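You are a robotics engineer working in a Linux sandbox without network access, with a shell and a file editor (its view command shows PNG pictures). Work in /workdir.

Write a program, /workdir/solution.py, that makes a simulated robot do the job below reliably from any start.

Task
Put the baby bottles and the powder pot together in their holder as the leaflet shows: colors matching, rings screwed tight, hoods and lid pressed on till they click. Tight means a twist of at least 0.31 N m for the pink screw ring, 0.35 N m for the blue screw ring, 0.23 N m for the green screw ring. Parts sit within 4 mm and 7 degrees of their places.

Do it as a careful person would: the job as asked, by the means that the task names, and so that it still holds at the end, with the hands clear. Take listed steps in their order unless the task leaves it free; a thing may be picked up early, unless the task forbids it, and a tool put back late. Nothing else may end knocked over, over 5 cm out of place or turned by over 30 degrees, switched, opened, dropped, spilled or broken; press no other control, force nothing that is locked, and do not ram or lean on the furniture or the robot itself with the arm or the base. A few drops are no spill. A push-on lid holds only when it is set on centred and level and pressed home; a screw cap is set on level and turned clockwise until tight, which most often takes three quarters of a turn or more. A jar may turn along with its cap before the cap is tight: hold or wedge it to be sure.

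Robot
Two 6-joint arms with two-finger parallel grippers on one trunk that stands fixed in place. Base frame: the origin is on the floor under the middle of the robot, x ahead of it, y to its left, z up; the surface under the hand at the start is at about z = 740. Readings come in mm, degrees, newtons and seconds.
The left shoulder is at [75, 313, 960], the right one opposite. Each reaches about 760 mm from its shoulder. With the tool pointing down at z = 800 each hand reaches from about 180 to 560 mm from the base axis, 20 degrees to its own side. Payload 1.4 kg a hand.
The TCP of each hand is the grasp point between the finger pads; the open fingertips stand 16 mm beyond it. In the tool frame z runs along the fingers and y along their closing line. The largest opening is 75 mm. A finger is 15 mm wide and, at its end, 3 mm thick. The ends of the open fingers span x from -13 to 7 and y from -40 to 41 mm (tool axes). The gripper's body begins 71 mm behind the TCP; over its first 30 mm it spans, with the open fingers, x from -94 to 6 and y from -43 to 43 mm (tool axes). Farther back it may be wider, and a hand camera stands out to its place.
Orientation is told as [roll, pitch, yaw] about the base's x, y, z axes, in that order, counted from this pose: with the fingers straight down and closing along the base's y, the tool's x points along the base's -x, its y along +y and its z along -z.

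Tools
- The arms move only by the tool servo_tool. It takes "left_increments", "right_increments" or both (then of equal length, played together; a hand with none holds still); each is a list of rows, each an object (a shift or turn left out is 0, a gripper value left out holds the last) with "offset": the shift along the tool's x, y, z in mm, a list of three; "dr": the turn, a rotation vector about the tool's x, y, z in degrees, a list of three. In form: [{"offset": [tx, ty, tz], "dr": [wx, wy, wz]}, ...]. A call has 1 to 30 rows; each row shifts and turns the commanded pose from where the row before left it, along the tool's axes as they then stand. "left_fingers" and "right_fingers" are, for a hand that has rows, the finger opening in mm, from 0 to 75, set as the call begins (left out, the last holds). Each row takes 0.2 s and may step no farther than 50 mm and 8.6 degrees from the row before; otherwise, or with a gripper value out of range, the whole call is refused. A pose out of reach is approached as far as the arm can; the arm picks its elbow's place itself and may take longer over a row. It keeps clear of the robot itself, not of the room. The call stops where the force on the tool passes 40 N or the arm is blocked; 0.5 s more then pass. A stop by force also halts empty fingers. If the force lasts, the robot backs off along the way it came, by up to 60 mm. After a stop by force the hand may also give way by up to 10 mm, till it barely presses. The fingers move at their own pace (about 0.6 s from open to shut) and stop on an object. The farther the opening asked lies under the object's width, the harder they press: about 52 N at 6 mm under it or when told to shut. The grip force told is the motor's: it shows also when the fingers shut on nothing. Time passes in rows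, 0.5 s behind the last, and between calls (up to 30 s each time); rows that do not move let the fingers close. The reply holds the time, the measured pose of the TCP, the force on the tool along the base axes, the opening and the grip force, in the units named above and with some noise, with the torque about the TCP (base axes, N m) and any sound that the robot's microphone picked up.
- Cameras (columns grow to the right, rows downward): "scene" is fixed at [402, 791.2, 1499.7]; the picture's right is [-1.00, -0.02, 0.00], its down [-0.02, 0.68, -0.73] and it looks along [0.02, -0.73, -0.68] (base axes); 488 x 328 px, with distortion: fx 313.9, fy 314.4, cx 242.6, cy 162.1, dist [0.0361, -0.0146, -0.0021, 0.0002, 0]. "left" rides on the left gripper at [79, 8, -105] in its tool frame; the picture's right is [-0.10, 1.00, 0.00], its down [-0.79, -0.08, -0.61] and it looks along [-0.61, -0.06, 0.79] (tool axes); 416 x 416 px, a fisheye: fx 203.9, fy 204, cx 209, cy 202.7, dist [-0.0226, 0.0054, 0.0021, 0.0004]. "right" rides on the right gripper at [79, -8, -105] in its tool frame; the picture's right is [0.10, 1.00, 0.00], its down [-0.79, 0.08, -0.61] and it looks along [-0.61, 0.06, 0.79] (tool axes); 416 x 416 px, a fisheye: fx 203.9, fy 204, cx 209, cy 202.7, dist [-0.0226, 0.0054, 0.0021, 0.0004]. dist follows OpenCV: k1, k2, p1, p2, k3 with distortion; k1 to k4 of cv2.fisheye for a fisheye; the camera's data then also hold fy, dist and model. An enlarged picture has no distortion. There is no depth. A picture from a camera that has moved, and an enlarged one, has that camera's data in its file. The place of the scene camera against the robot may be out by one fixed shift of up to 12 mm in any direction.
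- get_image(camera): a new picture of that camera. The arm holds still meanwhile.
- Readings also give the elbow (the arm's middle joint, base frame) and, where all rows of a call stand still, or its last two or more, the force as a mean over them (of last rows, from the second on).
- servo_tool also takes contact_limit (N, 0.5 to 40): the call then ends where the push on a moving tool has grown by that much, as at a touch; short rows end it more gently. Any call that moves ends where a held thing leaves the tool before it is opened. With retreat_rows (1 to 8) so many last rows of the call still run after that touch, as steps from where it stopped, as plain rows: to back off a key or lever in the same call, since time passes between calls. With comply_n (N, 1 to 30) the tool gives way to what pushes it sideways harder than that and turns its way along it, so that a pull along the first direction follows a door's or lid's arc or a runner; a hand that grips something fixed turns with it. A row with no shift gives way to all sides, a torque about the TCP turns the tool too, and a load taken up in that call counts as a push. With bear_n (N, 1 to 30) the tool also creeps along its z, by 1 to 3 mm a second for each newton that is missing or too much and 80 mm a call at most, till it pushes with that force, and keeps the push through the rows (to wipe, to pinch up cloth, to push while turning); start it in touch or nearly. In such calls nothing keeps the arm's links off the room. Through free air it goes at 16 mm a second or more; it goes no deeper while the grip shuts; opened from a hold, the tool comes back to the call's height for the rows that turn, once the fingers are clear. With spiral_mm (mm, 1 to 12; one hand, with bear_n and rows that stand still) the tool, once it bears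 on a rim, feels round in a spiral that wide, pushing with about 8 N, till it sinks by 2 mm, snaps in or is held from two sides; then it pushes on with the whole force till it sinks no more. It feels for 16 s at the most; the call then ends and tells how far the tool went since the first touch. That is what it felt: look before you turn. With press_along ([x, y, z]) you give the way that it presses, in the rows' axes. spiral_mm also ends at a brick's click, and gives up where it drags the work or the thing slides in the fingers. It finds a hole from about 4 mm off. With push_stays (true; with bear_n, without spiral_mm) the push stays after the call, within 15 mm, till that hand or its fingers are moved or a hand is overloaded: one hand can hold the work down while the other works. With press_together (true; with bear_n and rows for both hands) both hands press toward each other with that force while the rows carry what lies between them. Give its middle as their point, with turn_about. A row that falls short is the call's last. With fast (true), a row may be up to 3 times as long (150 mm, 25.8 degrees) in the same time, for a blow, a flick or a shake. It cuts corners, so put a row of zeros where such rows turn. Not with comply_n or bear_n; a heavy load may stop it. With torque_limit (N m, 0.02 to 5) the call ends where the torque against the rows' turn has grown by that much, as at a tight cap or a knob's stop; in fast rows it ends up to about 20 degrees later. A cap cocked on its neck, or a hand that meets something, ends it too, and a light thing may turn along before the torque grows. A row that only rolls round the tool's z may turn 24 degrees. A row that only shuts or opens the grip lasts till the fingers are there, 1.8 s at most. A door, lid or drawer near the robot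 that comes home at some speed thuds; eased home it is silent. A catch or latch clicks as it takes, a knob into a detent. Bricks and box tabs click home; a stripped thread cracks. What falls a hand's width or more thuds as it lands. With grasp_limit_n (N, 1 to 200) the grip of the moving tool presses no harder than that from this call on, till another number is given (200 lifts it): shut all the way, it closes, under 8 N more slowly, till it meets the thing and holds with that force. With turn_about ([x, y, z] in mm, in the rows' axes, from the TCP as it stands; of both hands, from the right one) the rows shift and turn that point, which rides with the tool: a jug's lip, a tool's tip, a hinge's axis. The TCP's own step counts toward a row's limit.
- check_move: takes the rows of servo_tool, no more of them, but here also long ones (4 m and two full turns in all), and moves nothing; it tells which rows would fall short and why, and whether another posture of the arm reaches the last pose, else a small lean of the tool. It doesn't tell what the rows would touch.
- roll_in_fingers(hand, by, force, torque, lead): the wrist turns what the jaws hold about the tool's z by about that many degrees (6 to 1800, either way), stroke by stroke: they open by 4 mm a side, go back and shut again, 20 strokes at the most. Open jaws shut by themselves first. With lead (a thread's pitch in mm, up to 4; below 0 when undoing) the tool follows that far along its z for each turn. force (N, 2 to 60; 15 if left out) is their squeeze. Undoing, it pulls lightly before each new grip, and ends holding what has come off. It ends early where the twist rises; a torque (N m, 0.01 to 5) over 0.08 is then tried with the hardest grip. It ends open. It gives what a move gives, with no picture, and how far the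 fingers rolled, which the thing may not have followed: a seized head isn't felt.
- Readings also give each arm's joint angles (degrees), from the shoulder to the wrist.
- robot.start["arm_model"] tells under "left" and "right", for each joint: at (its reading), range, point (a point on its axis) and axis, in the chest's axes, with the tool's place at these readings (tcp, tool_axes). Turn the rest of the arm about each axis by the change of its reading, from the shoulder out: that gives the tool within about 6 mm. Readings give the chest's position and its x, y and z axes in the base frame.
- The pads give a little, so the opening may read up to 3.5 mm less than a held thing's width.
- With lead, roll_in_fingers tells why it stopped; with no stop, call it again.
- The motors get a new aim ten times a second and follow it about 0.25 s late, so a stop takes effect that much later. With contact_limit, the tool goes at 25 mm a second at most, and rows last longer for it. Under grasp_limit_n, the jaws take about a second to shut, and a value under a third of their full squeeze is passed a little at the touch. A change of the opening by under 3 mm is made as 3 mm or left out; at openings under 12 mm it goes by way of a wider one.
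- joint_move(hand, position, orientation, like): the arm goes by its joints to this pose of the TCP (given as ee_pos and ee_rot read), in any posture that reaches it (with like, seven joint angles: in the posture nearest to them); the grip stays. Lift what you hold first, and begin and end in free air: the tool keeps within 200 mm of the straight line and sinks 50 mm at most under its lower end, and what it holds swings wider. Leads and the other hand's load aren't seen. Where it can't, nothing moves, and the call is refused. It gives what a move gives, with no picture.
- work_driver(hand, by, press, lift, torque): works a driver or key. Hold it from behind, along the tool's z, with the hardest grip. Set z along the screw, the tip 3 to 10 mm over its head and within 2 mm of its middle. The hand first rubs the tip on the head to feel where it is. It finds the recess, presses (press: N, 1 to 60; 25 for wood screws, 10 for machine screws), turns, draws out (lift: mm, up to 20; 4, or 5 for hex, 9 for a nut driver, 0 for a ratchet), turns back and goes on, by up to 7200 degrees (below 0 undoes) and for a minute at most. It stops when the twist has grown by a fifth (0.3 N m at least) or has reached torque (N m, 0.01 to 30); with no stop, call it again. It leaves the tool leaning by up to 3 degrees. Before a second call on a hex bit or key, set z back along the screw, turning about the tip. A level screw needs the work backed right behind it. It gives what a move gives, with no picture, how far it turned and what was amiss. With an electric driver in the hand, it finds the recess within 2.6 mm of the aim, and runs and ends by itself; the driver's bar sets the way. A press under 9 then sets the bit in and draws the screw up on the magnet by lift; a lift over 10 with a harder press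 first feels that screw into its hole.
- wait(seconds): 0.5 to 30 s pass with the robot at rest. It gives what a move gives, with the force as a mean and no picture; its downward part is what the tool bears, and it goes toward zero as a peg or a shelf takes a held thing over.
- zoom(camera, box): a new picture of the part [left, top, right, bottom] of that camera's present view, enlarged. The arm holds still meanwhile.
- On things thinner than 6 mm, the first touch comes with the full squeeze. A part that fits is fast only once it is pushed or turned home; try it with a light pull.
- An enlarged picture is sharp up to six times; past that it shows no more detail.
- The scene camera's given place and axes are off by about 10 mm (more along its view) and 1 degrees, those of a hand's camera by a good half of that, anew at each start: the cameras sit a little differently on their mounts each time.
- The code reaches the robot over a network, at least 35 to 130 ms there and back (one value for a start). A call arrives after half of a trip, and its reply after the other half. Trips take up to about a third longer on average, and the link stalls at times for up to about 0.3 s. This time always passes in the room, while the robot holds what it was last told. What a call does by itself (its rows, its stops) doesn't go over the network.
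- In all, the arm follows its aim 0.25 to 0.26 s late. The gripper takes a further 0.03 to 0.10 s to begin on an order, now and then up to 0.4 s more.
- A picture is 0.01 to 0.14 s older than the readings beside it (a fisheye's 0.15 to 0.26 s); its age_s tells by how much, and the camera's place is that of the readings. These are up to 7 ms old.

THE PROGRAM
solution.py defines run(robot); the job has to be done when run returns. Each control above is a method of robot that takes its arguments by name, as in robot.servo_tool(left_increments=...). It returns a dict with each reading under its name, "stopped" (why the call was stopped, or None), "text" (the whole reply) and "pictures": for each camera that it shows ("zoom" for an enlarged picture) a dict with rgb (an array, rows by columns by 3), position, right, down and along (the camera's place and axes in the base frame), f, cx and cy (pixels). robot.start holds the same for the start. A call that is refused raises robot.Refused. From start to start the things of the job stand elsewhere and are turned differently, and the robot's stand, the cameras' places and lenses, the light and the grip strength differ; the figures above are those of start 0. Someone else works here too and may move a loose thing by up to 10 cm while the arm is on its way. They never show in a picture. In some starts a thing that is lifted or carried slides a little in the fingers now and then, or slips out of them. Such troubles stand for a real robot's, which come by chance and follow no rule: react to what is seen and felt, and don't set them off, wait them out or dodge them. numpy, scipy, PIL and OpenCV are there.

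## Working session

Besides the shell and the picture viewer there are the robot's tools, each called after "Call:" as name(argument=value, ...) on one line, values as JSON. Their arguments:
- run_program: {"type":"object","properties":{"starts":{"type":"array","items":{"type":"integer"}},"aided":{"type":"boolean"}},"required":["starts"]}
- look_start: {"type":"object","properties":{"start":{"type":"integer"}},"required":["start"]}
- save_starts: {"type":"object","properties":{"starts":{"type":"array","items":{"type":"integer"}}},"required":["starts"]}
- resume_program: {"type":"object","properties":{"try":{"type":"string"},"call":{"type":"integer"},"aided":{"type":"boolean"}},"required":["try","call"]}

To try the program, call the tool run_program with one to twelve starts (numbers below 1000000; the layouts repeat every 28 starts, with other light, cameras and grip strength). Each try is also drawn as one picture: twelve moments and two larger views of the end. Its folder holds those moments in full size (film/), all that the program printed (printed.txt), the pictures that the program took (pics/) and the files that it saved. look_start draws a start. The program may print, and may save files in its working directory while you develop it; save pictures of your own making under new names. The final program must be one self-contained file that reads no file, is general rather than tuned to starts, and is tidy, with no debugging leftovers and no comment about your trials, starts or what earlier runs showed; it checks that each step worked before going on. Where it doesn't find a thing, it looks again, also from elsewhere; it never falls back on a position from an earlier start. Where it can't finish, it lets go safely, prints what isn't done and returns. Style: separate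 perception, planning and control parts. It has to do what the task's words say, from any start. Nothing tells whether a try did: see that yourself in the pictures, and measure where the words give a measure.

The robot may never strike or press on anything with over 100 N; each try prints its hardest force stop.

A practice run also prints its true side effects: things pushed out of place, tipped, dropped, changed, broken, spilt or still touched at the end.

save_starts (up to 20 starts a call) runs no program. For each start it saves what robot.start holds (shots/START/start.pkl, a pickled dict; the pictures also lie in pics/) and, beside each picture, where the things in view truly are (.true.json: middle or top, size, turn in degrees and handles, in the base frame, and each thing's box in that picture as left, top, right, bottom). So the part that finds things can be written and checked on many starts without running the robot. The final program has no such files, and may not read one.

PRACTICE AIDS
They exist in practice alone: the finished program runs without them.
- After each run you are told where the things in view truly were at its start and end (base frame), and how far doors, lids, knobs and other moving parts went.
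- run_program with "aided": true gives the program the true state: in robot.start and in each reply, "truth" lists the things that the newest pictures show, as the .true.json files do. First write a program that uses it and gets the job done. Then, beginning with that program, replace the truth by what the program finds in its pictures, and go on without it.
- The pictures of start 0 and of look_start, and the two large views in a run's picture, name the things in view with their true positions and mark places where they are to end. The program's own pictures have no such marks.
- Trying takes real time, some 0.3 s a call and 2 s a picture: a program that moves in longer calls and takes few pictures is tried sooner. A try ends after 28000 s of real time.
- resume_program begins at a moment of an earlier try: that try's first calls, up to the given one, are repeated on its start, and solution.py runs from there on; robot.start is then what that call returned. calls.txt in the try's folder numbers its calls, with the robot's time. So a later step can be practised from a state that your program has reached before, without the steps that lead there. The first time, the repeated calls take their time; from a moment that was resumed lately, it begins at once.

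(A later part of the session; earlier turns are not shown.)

```bash
cd /workdir; cat src/h_plan.py
```

```text
# =============================================================================
# Planning
# =============================================================================

SPINS = np.arange(0.0, 360.0, 10.0)
BLOCKER_COST = 8.0
HOP_COST = 3.0
TWIST = 50.0
STAND_OFF = 140.0
OTHER = {"left": "right", "right": "left"}


@dataclass
class Handling:
    """How a kind of part is gripped and set in its place."""
    height: float   # of the grip on the part's axis
    depth: float    # of the grip beyond the TCP
    floor: float    # the height on the part that the fingertips stay over
    width: float
    opening: float
    force: float
    early: float    # how far over its last height it is let go
    gate: float     # how far over that it has to be centred
    lift: float     # how far over that it is clear of its stack
    leeway: float   # how far over that it may seem to be when it is in its place
    ease: float     # the lean of the tool that begins to make setting it in place harder
    leans: tuple = ((-60, 70),)
    skew: float = 0.0   # of the fingers' closing line against the square to the part's axis

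    def __post_init__(self):
        self.lean = np.concatenate([np.arange(low, high + 1, 2.5) for low, high in self.leans])
        lean = self.lean[:, None] + 0 * SPINS
        tip = (FINGERTIP - self.depth) * np.cos(np.radians(lean)) + 8.0 * np.abs(np.sin(np.radians(lean)))
        height = np.maximum(self.height, self.floor + tip)
        rotations = about(2, SPINS) @ about(0, self.skew) @ tool_rotation(0.0, lean)
        self.grasps = pose(height[..., None] * Z, rotations) @ pose(-self.depth * Z)


HANDLING = {
    "bottle": Handling(72.0, 8.0, 0.0, 51.3, 68, 40, 0.0, 30, 55, 12.0, 28),
    "pot": Handling(40.0, 8.0, 30.0, 51.5, 68, 40, 0.0, 30, 55, 12.0, 28),
    "vent": Handling(87.5, 8.0, 0.0, 33.5, 48, 22, 8.0, 9, 100, 5.0, 40, ((-110, 135),)),
    "teat": Handling(9.0, 10.5, 6.0, 26.6, 44, 8, 0.0, 14, 40, 5.0, 16),
    "ring": Handling(7.0, 10.5, 2.5, 51.3, 66, 45, 6.4, 16, 62, 6.5, 15),
    "feeder": Handling(107.5, 8.0, 96.0, 51.3, 66, 59, 0.0, 30, 55, 12.0, 22),
    "hood": Handling(24.0, 6.0, 10.0, 50.3, 66, 40, 0.0, 13, 56, 6.5, 14),
    "lid": Handling(7.0, 10.5, 2.5, 51.3, 66, 59, 0.0, 13, 40, 6.0, 14),
    "well": Handling(12.0, 8.0, 5.0, 63.7, 74, 59, 0.0, 0, 45, 0.0, 45),
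}
# Grips that only serve to bring a part out of a tight or a far place: a vent's tube, its head with the very
# fingertips, a ring's collar, a teat's tip.
SPARE_GRIPS = {
    "vent": [Handling(48.0, 11.5, 0.0, 7.4, 24, 22, 0.0, 0, 0, 0.0, 45, ((-135, -65), (82.5, 135))),
             *(replace(HANDLING["vent"], depth=10.5, opening=45, skew=skew) for skew in (-12.0, 12.0))],
    "ring": [Handling(18.0, 12.5, 13.8, 43.0, 58, 25, 0.0, 0, 0, 0.0, 45)],
    "teat": [Handling(29.0, 11.0, 0.0, 10.0, 32, 8, 0.0, 0, 0, 0.0, 45)],
}
# The second hand's grip on a feeder's body while the ring is tightened.
STEADYING = Handling(42.0, 1.0, 0.0, 51.3, 75, 59, 0.0, 0, 0, 0.0, 0, ((-90, -90),))


class Mishap(Exception):
    """A step did not go as planned."""


@dataclass
class Carry:
    """One hand takes a part and sets it down. grasp is the tool in the part's frame, end the tool's last pose."""
    hand: str
    part: Part
    handling: Handling
    lean: float
    grasp: np.ndarray
    goal: Part
    end: np.ndarray
    cost: float


@dataclass
class Hold:
    """A part in a hand. inside is its pose in tool axes now, taken the same at first, origin its former pose."""
    hand: str
    part: Part
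    handling: Handling
    inside: np.ndarray
    taken: np.ndarray
    origin: np.ndarray

    @property
    def skin(self):
        """The load's surface in tool axes; a well stands for the whole holder."""
        along_holder = WELL_OFFSETS - WELL_OFFSETS[WELL_ORDER.index(self.part.colour)] if self.part.kind == "well" else [0]
        return np.vstack([apply(self.inside, self.part.shape.skin + offset * X) for offset in along_holder])


def approach_height(part):
    """How far over its grasp the open fingers are clear of a part."""
    handling = HANDLING[part.kind]
    if part.axis[2] < 0.9:
        return max(45.0, part.shape.radius + 36)
    return max(handling.lift, 45.0, part.shape.height - handling.height + 22)


def strain(points):
    """A quick guess, for each hand, of how awkward it is to work at points on the table."""
    radius = np.array([length(flat(points - arm_base(hand))) for hand in SIDE])
    return (np.maximum(radius - 440, 0) / 90) ** 2 + (np.maximum(290 - radius, 0) / 60) ** 2


def cheapest(costs):
    return min(own.min() for own in costs.values())


def longest_run(flags):
    """First index and length of the longest run of true flags round a circle."""
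    twice = np.r_[flags, flags]
    return max(((i, int(np.argmin(np.r_[twice[i:i + len(flags)], False]))) for i in range(len(flags))),
               key=lambda run: run[1])


def hands_apart(hand, tools, other_tool):
    """The gap between the two open hands, for each pose of one of them."""
    (own, own_radii), (other, other_radii) = (gripper_balls(h, WIDEST) for h in (hand, OTHER[hand]))
    distances = length(apply(tools, own)[:, :, None] - apply(other_tool, other))
    return (distances - other_radii - own_radii[:, None]).min((1, 2))


def paced(hand, route, speed):
    """Joint angles along a route, one set for each row of at most speed mm."""
    knots = np.linspace(0, len(route) - 1, 24 * (len(route) - 1) + 1)
    fine = np.stack([np.interp(knots, np.arange(len(route)), column) for column in route.T], 1)
    poses = forward(hand, fine)
    steps = inverse(poses[:-1]) @ poses[1:]
    cost = np.maximum(length(steps[:, :3, 3]), 6.0 * length(turn_vector(steps[:, :3, :3])))
    done = np.r_[0, np.cumsum(cost + 1e-6)]
    count = int(np.ceil(done[-1] / speed))
    count += min(count - 1, 2)
    pace = np.minimum(np.minimum(np.arange(1, count + 1), np.arange(count, 0, -1)), 3.0)
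    marks = np.cumsum(pace) / pace.sum() * done[-1]
    return np.stack([np.interp(marks, done, column) for column in fine.T], 1)


class Planner:
    """Chooses grasps, resting places and ways for the arms.

    site holds the wells as they are to stand, stacks the kinds of part that go into each, and failed the carries
    that went wrong, so that they are next tried in another way.
    """

    def __init__(self, models, room, parts):
        self.models, self.room, self.parts = models, room, parts
        self.site, self.stacks, self.failed = self.wells, dict(STACKS), []
        self.front = min(part.centre[0] for part in parts)

    @property
    def wells(self):
        return [part for part in self.parts if part.kind == "well"]

    def others(self, *parts):
        return [other for other in self.parts if other not in parts]

    def moving_with(self, part):
        return self.wells if part.kind == "well" else [part]

    def stack(self, well):
        return [well] + sorted((p for p in self.parts if p.well is well), key=lambda p: STEPS.index(p.kind))

    def later(self, part, well):
        """What will stand round a part when its turn comes."""
        step = STEPS.index(part.kind)
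        stacks = [Part(kind, own.colour, pose()).seated(own) for own in self.site for kind in self.stacks[own.colour]
                  if STEPS.index(kind) < step + (own is not well)]
        return self.site + stacks + [p for p in self.others(part) if p.loose and STEPS.index(p.kind) >= step]

    def gaps(self, hand, q, opening, obstacles, load=np.zeros((0, 3))):
        """How far the arm and its load stay from the table, the robot's body, the room and each obstacle."""
        middles, radii = gripper_balls(hand, opening)
        tools, joints = self.models[hand].tool(q), arm_chain(hand, q)[1]
        forearm = joints[:, 3:4] + np.array([[0.0], [0.25], [0.5]]) * (joints[:, 2:3] - joints[:, 3:4])
        points = np.concatenate([forearm, apply(tools, np.vstack([middles, load]))], 1)
        radii = np.r_[np.full(3, 38.0), radii, np.zeros(len(load))]
        gaps = np.full((3 + len(obstacles), len(q)), 99.0)
        gaps[0] = (points[..., 2] - TABLE - radii).min(1)
        gaps[1] = (body_distance(points) - radii)[:, 3:].min(1)
        gaps[2] = (self.room.distance(points) - radii).min(1)
        for row, part in zip(gaps[3:], obstacles):
            near = (length(points[:, ::3] - part.centre) < 150).any(1)
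            row[near] = (part.shape.distance(apply(inverse(part.pose), points[near])) - radii).min(1)
        return gaps

    def rate(self, hand, tools, lift, opening, obstacles, ease, grace=0.0):
        """The cost of working at each tool pose, coming down from lift mm above it; inf where that can't be.

        grace narrows the margins, so that a plan need not be given up for a small correction.
        """
        q, high = self.models[hand].joints(tools), self.models[hand].nearest(shifted(tools, lift * Z), 2 * grace)
        room = np.minimum(joint_room(q), joint_room(high)) + grace / 2
        fit = (room > 2.5) & (np.minimum(q[..., 2], high[..., 2]) > 21 - grace) & (np.abs(tools[..., 2, 1]) < 0.65)
        costs = np.full(fit.shape, np.inf)
        if fit.any():
            q, gaps = q[fit], self.gaps(hand, q[fit], opening, obstacles) + grace
            price = np.r_[np.inf, np.inf, [BLOCKER_COST if part.loose else np.inf for part in obstacles]]
            costs[fit] = ((angle_between(tools[fit][:, :3, 2], -Z) / ease) ** 2 + 6 * tools[fit][:, 2, 1] ** 2
                          + 1.5 * ramp(room[fit], 14, 2) ** 2 + 2 * ramp(q[:, 2], 55, 21) ** 2
                          + 0.3 * (q[:, 5] / 90) ** 2 + 2 * (ramp(gaps[1:], 16, 2) ** 2).sum(0)
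                          + np.where(gaps[1:] < 2, price[:, None], 0).sum(0) + np.where(gaps[0] < 1.5, np.inf, 0))
        return costs

    def picks(self, part, obstacles, handling=None):
        """For each hand, the costs of taking the part or of setting it down there, by lean and spin."""
        handling = handling or HANDLING[part.kind]
        tools = part.frame @ handling.grasps
        if part.kind == "well":
            tools[:, SPINS % 180 != 90] = np.nan
        return {hand: self.rate(hand, tools, approach_height(part), handling.opening, obstacles, 45) for hand in SIDE}

    def seats(self, goal, obstacles):
        handling = HANDLING[goal.kind]
        tools = shifted(goal.frame @ handling.grasps, handling.early * Z)
        return {hand: self.rate(hand, tools, handling.lift, handling.opening, obstacles, handling.ease)
                for hand in SIDE}

    def still_fits(self, carry):
        """Whether a carry's grasp can be taken as things now stand."""
        part, opening = carry.part, carry.handling.opening
        obstacles = [p.at(p.pose, fixed=True) for p in self.others(*self.moving_with(part))]
        return np.isfinite(self.rate(carry.hand, (part.frame @ carry.grasp)[None], 30.0, opening, obstacles, 45, 3.0)[0])

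    def stance(self, hold, goal, now):
        """The tool pose that sets a held part down at its goal, not far from the pose now; None if there is none."""
        handling, spins = hold.handling, np.arange(0.0, 1 if goal.kind == "well" else 360, 5.0)
        tools = goal.frame @ pose(rotation=about(2, spins)) @ inverse(hold.inside)
        tips = apply(tools[0], gripper_balls(hold.hand, handling.width)[0])[:, 2].min()
        tools = shifted(tools, Z * (handling.early if goal.well else np.clip(TABLE + 2 - tips, 0, 8)))
        obstacles = [p.at(p.pose, fixed=True) for p in self.others(*self.moving_with(hold.part))]
        lift, ease = (handling.lift, handling.ease) if goal.well else (30.0, 45)
        costs = self.rate(hold.hand, tools, lift, handling.opening, obstacles, ease, 3.0)
        costs += angle_between(tools[:, :3, 0], now[:3, 0]) / 120
        return tools[costs.argmin()] if np.isfinite(costs.min()) else None

    def refuge(self, hold, now):
        """A tool pose that puts a held part back where it was, or else on a free place of the table."""
        part = hold.part.at(hold.origin)
        places = [[part]] if part.skin[:, 2].min() < TABLE + 12 else []
        if part.loose:
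            places += itertools.islice(self.resting_places(hold.part), 60)
        stances = (self.stance(replace(hold, inside=inside), rest, now)
                   for inside in (hold.inside, hold.taken) for ways in places for rest in ways)
        return next((tool for tool in stances if tool is not None), None)

    def touch(self, part):
        """The hand and the tool pose with which shut fingertips best rest on a part's top."""
        top = part.foot + part.shape.height * Z
        tools = pose(top, tool_rotation(SPINS, np.arange(0.0, 41.0, 5.0)[:, None])) @ pose(-FINGERTIP * Z)
        obstacles = [other for other in self.others(part) if other.well is not part.well]
        costs = {hand: self.rate(hand, tools, 30.0, 0.0, obstacles, 15) for hand in SIDE}
        hand = min(costs, key=lambda own: costs[own].min())
        if np.isinf(costs[hand].min()):
            raise Mishap("there is no room to press it")
        return hand, tools.reshape(-1, 4, 4)[costs[hand].argmin()]

    def viewpoint(self, hold, hover, top, tried):
        """A new tool pose near hover from which the camera looks down on a stack's top, past what the hand holds."""
        model, gripper = self.models[hold.hand], gripper_blocks(hold.handling.width)
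        offsets = [radius * direction(SPINS[::3]) + height * Z for radius, height in ((52, 5), (52, 40), (30, 40))]
        tools = shifted(hover, np.vstack(offsets + [5 * Z]))
        q, rim = model.joints(tools), top.centre + (top.shape.radius + 4) * direction(SPINS[::2])
        gaps = self.gaps(hold.hand, np.nan_to_num(q), hold.handling.width, self.others(hold.part), hold.skin).min(0)
        costs = 3 * ramp(joint_room(q), 8, 0) + 99 * (joint_room(q) < 0) + 20 * ramp(gaps, 16, 0) ** 2
        costs += sum(2.0 * (length((tools - tool)[:, :3, 3]) < 40) for tool in tried)
        for index, tool in enumerate(tools):
            camera = tool @ model.mount
            sight = top.centre - camera[:3, 3]
            bodies = [(block, tool) for block in gripper] + [(hold.part.shape, tool @ hold.inside)]
            costs[index] += (6 * occluded(camera[:3, 3], rim, bodies).mean() + (tool - hover)[2, 3] / 60
                             + ((angle_between(sight, -Z) - 14) / 22) ** 2 + (angle_between(sight, camera[:3, 2]) / 45) ** 4)
        return tools[costs.argmin()]

    def join(self, part, picks, goal, places, handling=None):
        """The best carry. Both ends share the lean; only for the holder they share the spin, too."""
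        handling, options = handling or HANDLING[part.kind], []
        for hand in SIDE:
            rest = places[hand] if part.kind == "well" else places[hand].min(1, keepdims=True)
            total = picks[hand] + rest
            for failed in (carry for carry in self.failed if carry.part is part and carry.hand == hand):
                total = total + 1.5 * ramp(np.abs(handling.lean - failed.lean), 12, 0)[:, None]
            row, spin = np.unravel_index(total.argmin(), total.shape)
            last = spin if part.kind == "well" else places[hand][row].argmin()
            end = shifted(goal.frame @ handling.grasps[row, last], handling.early * Z * bool(goal.well))
            options.append(Carry(hand, part, handling, handling.lean[row], handling.grasps[row, spin], goal, end,
                                 total[row, spin]))
        return min(options, key=lambda carry: carry.cost)

    def resting_places(self, part, well=None, reserved=np.zeros((0, 3))):
        """Free places on the table for a part on its way to a well, the most promising first."""
        spots = np.array(box(np.arange(self.front, 620, 22.0), np.arange(-500, 501, 22.0), [TABLE]))
        taken = np.vstack([other.skin for other in self.others(part) + self.site] + [reserved])
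        margin = np.minimum(length(flat(spots[:, None] - taken)).min(1), self.room.space(spots) + 6) - part.shape.reach
        promise = ((strain(part.centre)[:, None] + 0.4 * strain(spots)).min(0) + length(spots - part.centre) / 600
                   + (strain((well or part).foot)[:, None] + strain(spots)).min(0) + 2 * ramp(margin, 70, 15) ** 2)
        promise[(margin < 18) | (length(flat(spots - part.centre)) < 45) & (part.kind != "vent")] = np.inf
        while np.isfinite(promise.min()):
            spot = spots[promise.argmin()]
            promise[length(spots - spot) < 40] = np.inf
            if part.kind != "vent":
                yield [part.at(pose(spot))]
                continue
            ways = [part.at(resting_pose(spot - 87 * direction(a), a, *USUAL_RESTS["vent"][0])) for a in SPINS[::2]]
            yield [way for way in ways if self.room.space(way.skin).min() > 10
                   and length(flat(way.skin[:, None] - taken)).min() > 14]

    def hop(self, part, reserved=np.zeros((0, 3))):
        """The carry to a resting place from which the part gets to its well best, at the cost of both."""
        well, others = self.well_for(part), self.others(part)
        grips = [(handling, self.picks(part, others, handling))
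                 for handling in [HANDLING[part.kind]] + SPARE_GRIPS.get(part.kind, [])]
        handling, picks = min(grips, key=lambda grip: cheapest(grip[1]) + 3 * (grip is not grips[0]))
        later, goal = self.later(part, well), part.seated(well)
        seats, options = self.seats(goal, later), []
        for ways in itertools.islice(self.resting_places(part, well, reserved), 50 * np.isfinite(cheapest(picks))):
            for rest in ways:
                carry = self.join(part, picks, rest, self.picks(rest, others, handling), handling)
                if np.isfinite(carry.cost):
                    carry.cost += min(self.join(rest, self.picks(rest, later), goal, seats).cost, 15.0)
                    options.append(carry)
            if len(options) >= (40 if part.kind == "vent" else 10):
                break
        return min(options, key=lambda carry: carry.cost, default=None)

    def well_for(self, part):
        """The well that a loose part is meant for: the one it is over, or else by its rank from right to left."""
        alike = sorted((p for p in self.parts if p.loose and p.name == part.name), key=lambda p: p.centre[1])
        filled = [p.well.colour for p in self.parts if p.kind == part.kind and p.well]
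        colours = [c for c in WELL_ORDER if (part.kind, part.colour) in kit({c: self.stacks[c]}) and c not in filled]
        wells = sorted((well for well in self.site if well.colour in colours), key=lambda well: well.foot[1])
        under = [w for w in wells if length(flat(w.foot - part.centre)) < 22 and part.centre[2] > TABLE + 70]
        return (under + [wells[alike.index(part)]])[0]

    def unblocked(self, carry, depth=0):
        """The carry itself or, where a loose part is in its way, the carry that takes that one aside."""
        if carry is None or not np.isfinite(carry.cost) or depth > 3:
            raise Mishap("there is no way to take it")
        obstacles = [part for part in self.others(carry.part) if part.loose]
        tools = np.array([carry.part.frame @ carry.grasp, carry.end])
        opening = carry.handling.opening
        gaps = self.gaps(carry.hand, self.models[carry.hand].joints(tools), opening, obstacles)[3:].min(1)
        if gaps.min(initial=99) >= 2:
            return carry
        blocker = obstacles[gaps.argmin()]
        reserved = apply(tools, gripper_balls(carry.hand, opening)[0]).reshape(-1, 3)
        return self.unblocked(self.hop(blocker, reserved), depth + 1)

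    def next_carry(self, part, hops):
        """The next carry on a loose part's way into the holder; hops tells how many it has had."""
        well, others = self.well_for(part), self.others(part)
        picks, goal = self.picks(part, others), part.seated(well)
        carry = self.join(part, picks, goal, self.seats(goal, others))
        if carry.cost > HOP_COST * (1 + hops) + cheapest(picks) or np.isinf(carry.cost):
            hop = self.hop(part)
            if hop and hop.cost + HOP_COST * (1 + hops) < carry.cost:
                carry = hop
        return self.unblocked(carry)

    def rescue(self):
        """A carry that brings out a part which could not be taken once the holder is filled, if there is one."""
        for part in (p for p in self.parts if p.loose):
            well = self.well_for(part)
            later = cheapest(self.picks(part, self.later(part, well)))
            if later > 5 and later > 2 + cheapest(self.picks(part, self.others(part))):
                return self.unblocked(self.hop(part))
        return None

    def site_costs(self, feet):
        """For holders whose wells stand at the given feet, a guess of what the job would cost."""
        radius = np.array([length(flat(feet - arm_base(hand))) for hand in SIDE])
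        screwing = ((np.maximum(radius - 440, 0) / 45) ** 2 + (np.maximum(290 - radius, 0) / 30) ** 2).min(0)
        costs = screwing[:, :3].sum(1) + 3 * (ramp(self.room.distance(feet + 60 * Z), 130, 50) ** 2).sum(1)
        for part in (p for p in self.parts if p.loose):
            there = strain(feet[:, WELL_ORDER.index(self.well_for(part).colour)])
            direct = (np.maximum(strain(part.centre)[:, None], there) + 2 * there).min(0)
            costs += np.minimum(direct, HOP_COST + strain(part.centre).min() + 2 * there.min(0))
            gap = length(flat(feet[:, :, None] - part.skin[::3])).min((1, 2)) - 50
            costs += HOP_COST * np.where(gap < 6, 1.0, 0.2 * ramp(gap, 50, 6))
        return costs

    def holder_carry(self):
        """Chooses where the holder is to stand and tells the next carry toward that; none if it stands well."""
        wells = self.site = self.wells
        poses = np.array(box(np.arange(self.front, 540, 15.0), np.arange(-300, 301, 20.0), np.arange(-180, 180, 10.0)))
        feet = flat(poses)[:, None] + WELL_OFFSETS[:, None] * direction(poses[:, 2:]) + wells[0].foot[2] * Z
        swing = np.abs(wrap(poses[:, 2] - heading(wells[0].pose[:3, 0])))
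        keep = (self.room.space(feet).min(1) > 48) & (swing < 115) & (feet[..., 0].min(1) >= self.front)
        costs = self.site_costs(feet[keep]) + 2 * HOP_COST + swing[keep] / 60
        staying = self.site_costs(np.array([[well.foot for well in wells]]))[0]
        picks = {index: self.picks(wells[index], self.others(*wells)) for index in (1, 2)}
        for place in poses[keep][np.argsort(costs)[:min(200, np.sum(costs < staying))]]:
            site = holder_wells(flat(place), place[2])
            in_way = [part for part in self.others(*wells)
                      if min(length(flat(part.skin - well.foot)).min() for well in site) < 56]
            rest = [part for part in self.others(*wells, *in_way)]
            carry = min((self.join(wells[i], picks[i], site[i], self.picks(site[i], rest)) for i in picks),
                        key=lambda option: option.cost)
            if np.isfinite(carry.cost):
                self.site = site
                if not in_way:
                    return self.unblocked(carry)
                return self.unblocked(self.hop(in_way[0]))
        return None

    @staticmethod
    def detours(start, goal):
        """Ways between two sets of joint angles, from the straight one to those that rise or draw the arm in."""
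        up = np.array([0, -1, 0, 1, 0, 0])
        rises = sorted(itertools.product((0, 6, 13, 22), repeat=2), key=sum)
        for first, second in rises:
            yield [start + first * up, goal + second * up]
        for drawn_in in ([10, 90, 70], [-8, 85, 80]):
            for first, second in rises:
                middle = [np.r_[q[0], drawn_in, 90, q[5]] for q in (start, goal)]
                yield [start + first * up, *middle, goal + second * up]

    def route(self, hand, start, goal, opening, obstacles, load, upright=None):
        """Joint angles on the clearest way through the air. upright is an axis of the tool that has to stay so."""
        model, best = self.models[hand], (-np.inf, None)
        for knots in self.detours(start, goal):
            knots = np.clip(knots, JOINT_MIN + 1, JOINT_MAX - 1)
            path = np.vstack([start, paced(hand, np.vstack([start, knots, goal]), 20.0)])
            tools = model.tool(path)
            if upright is not None:
                level = model.joints(turned(tools, align(tools[:, :3, :3] @ upright, Z), tools[:, :3, 3]))[1:-1]
                path[1:-1] = np.where(joint_room(level)[:, None] > 0, level, path[1:-1])
            gaps = self.gaps(hand, path, opening, obstacles, load)
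            gone = np.r_[0, np.cumsum(length(np.diff(tools[:, :3, 3], axis=0)))]
            wanted = np.minimum(gaps[:, :1] + 0.1 * gone, gaps[:, -1:] + 0.1 * (gone[-1] - gone)).clip(max=25)
            score = (gaps - wanted).min() + 3
            if score > best[0] + 1:
                best = (score, path[1:])
            if score >= 0:
                break
        return best[1]

    def stroke(self, ring, hands=SIDE):
        """The hand and the tool poses of the best clockwise stroke round a ring."""
        handling, options = HANDLING["ring"], []
        tools = ring.frame @ handling.grasps[np.isin(handling.lean, np.arange(0, 46, 5))]
        obstacles = [part for part in self.others(ring) if part.well is not ring.well]
        for hand in hands:
            for row, costs in zip(tools, self.rate(hand, tools, 50.0, handling.opening, obstacles, 20)):
                first, count = longest_run(costs < min(costs.min() + 3, BLOCKER_COST))
                run = (first + np.arange(count))[::-1][:19] % len(SPINS)
                if count > 4:
                    options.append((600 / (10 * len(run) - 10) + costs[run].mean(), hand, row[run]))
        if not options:
            raise Mishap("there is no room to turn it")
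        return min(options, key=lambda option: option[0])[1:]

    def lifting(self, feeder):
        """The carry that takes a feeder out of its well and back into it."""
        others = self.others(feeder)
        return self.unblocked(self.join(feeder, self.picks(feeder, others), feeder, self.seats(feeder, others)))

    def margins(self, hand, tools, obstacles, load=np.zeros((0, 3))):
        """For each pose of the open hand, the lesser of the degrees left to its joints and of the mm left round it."""
        q = self.models[hand].joints(tools)
        room = np.minimum(joint_room(q), np.nan_to_num(q[:, 2]) - 21)
        if room.max() > 0:
            room[room > 0] = np.minimum(room[room > 0], self.gaps(hand, q[room > 0], WIDEST, obstacles, load).min(0) - 15)
        return room

    def meeting(self, hold):
        """Where in the air a held feeder is best twisted: the pose of the tool that holds it and that of the other.

        The feeder leans toward the side of the hand on its ring, so that both hands come from above.
        """
        helper, obstacles, count = OTHER[hold.hand], self.others(hold.part), len(SPINS)
        grips, holds = pose(rotation=about(2, SPINS)) @ inverse(hold.inside), STEADYING.grasps[0]
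        swept = (np.arange(count)[:, None] - np.arange(int(TWIST / 10) + 1)) % count
        apart = hands_apart(hold.hand, grips, holds[0])[swept].min(-1)
        apart = apart[(np.arange(count) - np.arange(count)[:, None]) % count]
        options = []
        for x, y, z, azimuth in itertools.product((340, 390), (-40, 40), (930, 985, 1040), (105, 125)):
            frame = pose([x, y, z], about(2, SIDE[hold.hand] * azimuth) @ about(1, 45)) @ pose(-hold.part.shape.centre)
            twisting = self.margins(hold.hand, frame @ grips, obstacles, hold.skin)[swept].min(-1)
            steadying = np.min([self.margins(helper, frame @ holds @ pose(-back * Z), obstacles) + back / 20
                                for back in (0, STAND_OFF / 2, STAND_OFF)], 0)
            scores = np.minimum(np.minimum(steadying[:, None], twisting), apart - 12)
            spin, own = np.unravel_index(scores.argmax(), scores.shape)
            if scores.max() > 2:
                options.append((min(scores.max(), 14) - z / 40, frame @ grips[own], frame @ holds[spin]))
        if not options:
            raise Mishap("there is no room for both hands")
        return max(options, key=lambda option: option[0])[1:]
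```

```bash
cd /workdir; cat src/i_control.py src/g_closeup.py
```

```text
# =============================================================================
# Control
# =============================================================================

FELL_SHORT = "it fell short"


def read_pose(reply, hand):
    rotation = Rotation.from_euler("xyz", reply[hand + "_ee_rot"], degrees=True).as_matrix()
    return pose(reply[hand + "_ee_pos"], rotation @ DOWN)


def read_joints(reply, hand):
    """The joint angles, sharpened by the finer reading of the TCP."""
    q = np.delete(np.array(reply[hand + "_joint angles"], float), 2)
    told, reckoned = read_pose(reply, hand), forward(hand, q)
    miss = np.r_[told[:3, 3] - reckoned[:3, 3], turn_vector(told[:3, :3] @ reckoned[:3, :3].T)]
    weight = 1 / np.array([0.1, 0.1, 0.1, 0.07, 0.07, 0.07])
    slope = weight[:, None] * jacobian(hand, q)
    return q + np.linalg.solve(slope.T @ slope + np.eye(6) / 0.06 ** 2, slope.T @ (weight * miss))


def steps_between(poses):
    """The steps from pose to pose, cut up where they are too long for a row."""
    steps = []
    for step in inverse(poses[:-1]) @ poses[1:]:
        count = int(max(length(step[:3, 3]) / 49.0, length(turn_vector(step[:3, :3])) / 8.5)) + 1
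        marks = blend(pose(), step, np.linspace(0, 1, count + 1))
        steps += list(inverse(marks[:-1]) @ marks[1:])
    return steps


class Arm:
    """One arm with its readings. Friction makes each joint trail its command, which is made up for here."""

    def __init__(self, body, hand):
        self.body, self.hand = body, hand
        picture = body.reply["pictures"][hand]
        self.lens = Lens(picture)
        self.model = ArmModel(hand, inverse(read_pose(body.reply, hand)) @ camera_pose(picture))
        self.q, self.command = read_joints(body.reply, hand), None
        self.slack, self.way, self.droop = np.zeros((3, 6))
        self.trail = np.array([0.25, 0.7, 0.4, 0.55, 0.45, 0.5])

    @property
    def tool(self):
        return self.model.tool(self.q, self.slack)

    @property
    def opening(self):
        return self.reading("gripper_width")

    @property
    def aim(self):
        """The joint angles that the motors are now told to hold."""
        q = inverse_kinematics(self.hand, self.command)
        return np.where(np.isnan(q), self.q, q)

    def reading(self, name):
        return self.body.reply[f"{self.hand}_{name}"]

    def note(self, way):
        q = read_joints(self.body.reply, self.hand)
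        self.slack = np.where(way != 0, way, np.clip(self.slack + (q - self.q) / 0.3, -1, 1))
        self.q = q

    def lag(self, most):
        """How much more than expected the joints that have last moved lag behind their aims."""
        return np.clip(self.aim - self.q - self.droop - self.trail * self.way, -most, most) * (self.way != 0)

    def learn(self):
        surprise = self.lag(0.8)
        self.droop = self.droop + 0.15 * surprise
        self.trail = np.clip(self.trail + 0.15 * surprise * self.way, 0.1, 1.3)

    def adapt(self, most=1.2):
        """Fits the droop to the present posture and load; for an arm that has come to rest in free air."""
        if self.command is not None:
            self.droop = self.droop + self.lag(most)

    def relax(self):
        """After a stop or a push the commanded pose is not known; this sets it to the measured one."""
        if self.command is None:
            self.command, self.way = read_pose(self.body.reply, self.hand), np.zeros(6)
            with suppress(Mishap):   # it is refused close to the other hand
                self.body.call("joint_move", hand=self.hand, position=self.reading("ee_pos"),
                               orientation=self.reading("ee_rot"), like=self.reading("joint angles"))

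    def steps(self, route, speed):
        """The steps of the commanded pose that lead the joints along a route; notes the way that each last moves."""
        self.relax()
        path = paced(self.hand, np.vstack([self.q, route]), speed)
        ways, way, turning = [], np.zeros(6), self.q.copy()
        for q in path:
            moved = (np.abs(q - turning) > 0.12) | ((q - turning) * way > 0)
            way = np.where(moved, np.sign(q - turning), way)
            turning = np.where(moved, q, turning)
            ways.append(way)
        aims, self.way = np.clip(path + self.droop + self.trail * np.array(ways), JOINT_MIN, JOINT_MAX), way
        return steps_between(np.concatenate([self.command[None], forward(self.hand, aims)]))

    def move(self, route, speed=40.0, **options):
        """Follows a route; a soft part that gives way in the grip stops the arm as if lost, so it goes on then."""
        for _ in range(3):
            stopped = self.body.move({self.hand: route}, speed, **options)
            if "left the tool" not in (stopped or ""):
                break
            route = route[min(length(np.array(route) - self.q).argmin() + 1, len(route) - 1):]
        return stopped

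    def line(self, *tools, speed=22.0, **options):
        """Moves the tool straight from pose to pose; tells why it stopped, if it did."""
        ends = [self.tool, *tools]
        path = self.model.nearest(np.concatenate([blend(a, b, np.linspace(0.2, 1, 5)) for a, b in zip(ends, tools)]))
        reached = joint_room(path) > -2
        if not reached[-1]:
            raise Mishap("it is out of reach")
        return self.move(path[reached], speed, **options)

    def centre(self, point, target, within):
        """Brings a point in tool axes over a target with the wrist's joints, which have the least friction."""
        for _ in range(4):
            miss = (target - apply(self.tool, point))[:2]
            if length(miss) < within:
                break
            self.relax()
            slope = jacobian(self.hand, self.q, apply(forward(self.hand, self.q), point))[:2, 3:5]
            change = np.clip(np.linalg.solve(slope.T @ slope + 0.2 * np.eye(2), slope.T @ miss), -1.5, 1.5)
            resting, change = self.aim - self.trail * self.way, np.r_[0, 0, 0, change, 0]
            self.way = way = np.sign(change) * (np.abs(change) > 0.1)
            goal = np.where(way != 0, self.q + change + self.droop + self.trail * way, resting)
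            run_up = goal - way * (2 * self.trail + 0.9)
            commands = forward(self.hand, np.array([self.aim, run_up, run_up, (run_up + goal) / 2, goal, goal]))
            self.body.play({self.hand: steps_between(commands)}, {self.hand: way})

    def hold(self, rows, **options):
        return self.body.play({self.hand: rows * [pose()]}, **options)

    def open(self, width):
        self.relax()
        self.hold(2, **{self.hand + "_fingers": float(width)})

    def shut(self, force):
        self.hold(6, grasp_limit_n=force, **{self.hand + "_fingers": 0})

    def bear(self, force, steps, way=None, **options):
        """Makes steps while the tool pushes, straight down or along a way in tool axes; tells why it stopped."""
        way = -self.tool[2, :3] if way is None else way
        return self.body.play({self.hand: steps}, bear_n=force, press_along=way.tolist(), **options)

    def picture(self):
        return Picture(self.body.call("get_image", camera=self.hand)["pictures"][self.hand], self)

    def enlarged(self, region):
        return self.body.call("zoom", camera=self.hand, box=region)["pictures"]["zoom"]

    def close_up(self, parts, margin):
        return Picture(self.enlarged(framing(self.lens, self.tool @ self.model.mount, parts, margin)), self)


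class Body:
    """The robot's controls, with the state of both arms kept up to date. sounds is all that it has heard."""

    def __init__(self, robot):
        self.robot, self.reply, self.sounds = robot, robot.start, []
        self.arms = {hand: Arm(self, hand) for hand in SIDE}

    def call(self, control, ways=None, **arguments):
        try:
            reply = getattr(self.robot, control)(**arguments)
        except self.robot.Refused as refusal:
            raise Mishap(f"a call was refused ({refusal})") from refusal
        if reply.get("heard"):
            self.sounds.append(str(reply["heard"]))
        if "left_ee_pos" in reply:
            self.reply = reply
            for hand, arm in self.arms.items():
                arm.note((ways or {}).get(hand, np.zeros(6)))
        return reply

    def play(self, steps, ways=None, **options):
        """Plays a list of steps for each moving hand; tells why it stopped, if it did."""
        count = max(len(own) for own in steps.values())
        for first in range(0, count, 30):
            chunks = {hand: [*own, *count * [pose()]][first:min(first + 30, count)] for hand, own in steps.items()}
            rows = {hand + "_increments": [{"offset": step[:3, 3].tolist(), "dr": turn_vector(step[:3, :3]).tolist()}
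                                           for step in chunk] for hand, chunk in chunks.items()}
            stopped = self.call("servo_tool", ways, **rows, **options)["stopped"]
            for hand, chunk in chunks.items():
                arm = self.arms[hand]
                known = arm.command is not None and not stopped and "bear_n" not in options
                arm.command = np.linalg.multi_dot([arm.command, *chunk]) if known else None
            if stopped:
                return stopped
        return None

    def move(self, routes, speed=40.0, rest=0, **options):
        """Moves each hand through its list of joint angles and rests some rows; tells why it stopped, if it did."""
        steps = {hand: self.arms[hand].steps(route, speed) + rest * [pose()] for hand, route in routes.items()}
        stopped = self.play(steps, {hand: self.arms[hand].way for hand in routes}, **options)
        for hand in () if stopped else routes:
            arm = self.arms[hand]
            wanted, there = forward(hand, routes[hand][-1]), forward(hand, arm.q)
            if np.abs(arm.q - routes[hand][-1]).max() > 3.5:
                arm.command = None
            else:
                arm.learn()
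            miss = (there - wanted)[:3, 3] * [1.0, 1.0, 0.55]   # a load makes the arm sag
            if length(miss) > 20 or length(turn_vector(wanted[:3, :3].T @ there[:3, :3])) > 7:
                arm.command, stopped = None, FELL_SHORT
        return stopped


# =============================================================================
# Perception: close looks and things that have moved
# =============================================================================

def framing(lens, camera, parts, margin):
    """The square of a camera's view that holds the parts, with a margin in mm."""
    points = apply(inverse(camera), np.vstack([part.skin for part in parts]))
    pixels = lens.project(points)
    low, high = pixels.min(0), pixels.max(0)
    half = np.clip(max(high - low) / 2 + margin * lens.focal[0] / length(points.mean(0)), 35, 130)
    middle = np.clip((low + high) / 2, half, lens.size - half)
    return np.round(np.r_[middle - half, middle + half]).astype(int).tolist()


def grounded(part):
    """The part's pose, put on the table if it is seen in it or barely over it."""
    gap = part.skin[:, 2].min() - TABLE
    return shifted(part.pose, -gap * Z) if gap < 4 else part.pose


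def shift_all(parts, motion):
    for part in parts:
        part.pose = pose(apply(motion, part.foot), turn(turn_vector(motion[:3, :3] @ part.pose[:3, :3])))


def level_part(motion, point):
    """What a motion does within the table's plane, at a point."""
    return shifted(turned(pose(), about(2, heading(motion[:3, 0])), point), flat(apply(motion, point) - point))


def fit_tilted(picture, part, others, search, spread, tilt, axes=np.eye(3), pivot=None):
    """The part as it is fitted with the given freedom, and the score of that."""
    for _ in range(3 if part.kind == "vent" else 1):   # seen end on, a vent shows its tilt only faintly
        fit = fit_parts(picture, [part], search, spread, tilt, others, axes, pivot)
        part = part.at(fit.motion @ part.pose)
    return part, float(np.sqrt(fit.quality * overlap(picture, part, others)))


def fit_held(picture, part, others):
    """The part as it truly sits between the fingers, where it may have slid, swung and been squashed."""
    axes, pivot = picture.tool[:3, :3], apply(picture.tool, 8.0 * Z)
    across = axes[:, 1] @ part.pose[:3, :3]
    give = np.clip(1 - picture.opening / part.shape.soft, 0, 0.3) if part.shape.soft else 0.0
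    squash = pose(rotation=np.eye(3) - give * np.outer(across, across))

    def fitted(angle, search, spread, swing):
        guess = part.at(turned(part.pose, turn(angle * axes[:, 1]), pivot) @ squash)
        found, score = fit_tilted(picture, guess, others, search, spread, swing, axes, pivot)
        return part.at(found.pose @ np.linalg.inv(squash)), score

    vent = part.kind == "vent"
    best = fitted(0, 6.0, (3, 1, 2), 12.0 if vent else (0.7, 3, 0.7))
    for angle in (0, -12, 12, -26, 26):
        if best[1] < 0.6:
            found, score = fitted(angle, 16.0, (10, 1, 10), 12.0 if vent else (2, 6, 2))
            best = max(best, (found, score - 0.15), key=lambda option: option[1])
    return best


def fit_seated(picture, part, others):
    """The part as it sits on its stack, maybe askew, and the score of that."""
    best = fit_tilted(picture, part, others, 9.0, (6, 6, 4), (3, 3, 0))
    for angle in range(0, 360, 60):
        if best[1] < 0.55:
            guess = part.at(shifted(turned(part.pose, turn(22 * direction(angle)), part.foot), 6 * Z))
            found, score = fit_tilted(picture, guess, others, 14.0, (10, 10, 5), (9, 9, 0))
            best = max(best, (found, score - 0.08), key=lambda option: option[1])
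    return best


def rim_search(picture, wells):
    """The motion that best lays the wells' rims on their colours, within a hand's width of where they were."""
    cell, middle, azimuth = 4.0, np.mean([well.foot for well in wells], 0), heading(wells[0].pose[:3, 0])
    line = cell * np.arange(-70, 71)
    pixels = picture.pixels(middle + np.reshape(box(line, line, [wells[0].shape.height]), (len(line), -1, 3)))
    rim = (np.abs(np.hypot(*np.indices((19, 19)) - 9) * cell - 30) < 2.6).astype(np.float32)
    moves = np.array(box(line[42:-42], line[42:-42], np.arange(-60.0, 61.0, 3.0)))
    scores = 0.0
    for well, offset in zip(wells, WELL_OFFSETS):
        match = cv2.filter2D(sample(picture.paint(well), pixels) * picture.lens.covers(pixels), -1, rim)
        at = np.round((moves + offset * direction(azimuth + moves[:, 2]))[:, :2] / cell).astype(int) + 70
        scores = scores + match[at[:, 0], at[:, 1]]
    move = moves[scores.argmax()]
    return shifted(turned(pose(), about(2, move[2]), middle), flat(move))


def follow_holder(picture, fixed, others):
    """Moves the wells and what is in them to where the picture shows them; tells if they may be lost."""
    wells = [part for part in fixed if part.kind == "well"]
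    middle = np.mean([well.foot for well in wells], 0)

    def fitted(motion):
        moved = [part.at(motion @ part.pose) for part in fixed]
        fit = fit_parts(picture, [p for p in moved if p.kind == "well"], 9.0, (15, 15, 2), (0, 0, 4),
                        others + [p for p in moved if p.kind != "well"])
        return fit.quality, level_part(fit.motion @ motion, middle)

    shown = sum(outline(picture, well, others + [p for p in fixed if p is not well]).share
                for well in wells if length(well.foot - picture.eye) < 430 and picture.sees(well.centre, -20))
    if shown < 1.2:
        return False
    quality, motion = fitted(pose())
    if quality < 0.45:
        second = fitted(rim_search(picture, wells))
        quality, motion = second if second[0] > quality + 0.12 else (quality, motion)
    if quality > 0.4:
        shift_all(fixed, motion)
    return quality < 0.25


def follow_part(picture, part, others):
    """Moves a loose part to where the picture shows it; tells if it is gone from its place to nowhere in view."""
    if (length(part.centre - picture.eye) > 430 or not picture.sees(part.centre, 15)
            or outline(picture, part, others).share < 0.7):
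        return False
    best = judge(picture, part, 8.0, others, 2.0)
    if best.score < 0.45:
        near = [s for s in detect(picture, [(part.kind, part.colour)], others, True)
                if length(s.part.centre - part.centre) < 150 and s.score > max(0.55, best.score + 0.2)]
        best = max([best] + near, key=lambda sighting: sighting.score)
    if best.score > 0.55 and length(flat(best.part.centre - part.centre)) > 5:
        part.pose = grounded(best.part)
    return best.score < 0.15


def review(picture, parts, carried):
    """Brings the parts' places up to date with a wide picture, and tells which ones it misses."""
    fixed = [part for part in parts if not part.loose and part not in carried]
    gone = fixed if fixed and follow_holder(picture, fixed, [p for p in parts if p not in fixed]) else []
    return gone + [part for part in parts if part.loose and part not in carried
                   and follow_part(picture, part, [p for p in parts if p is not part])]
```

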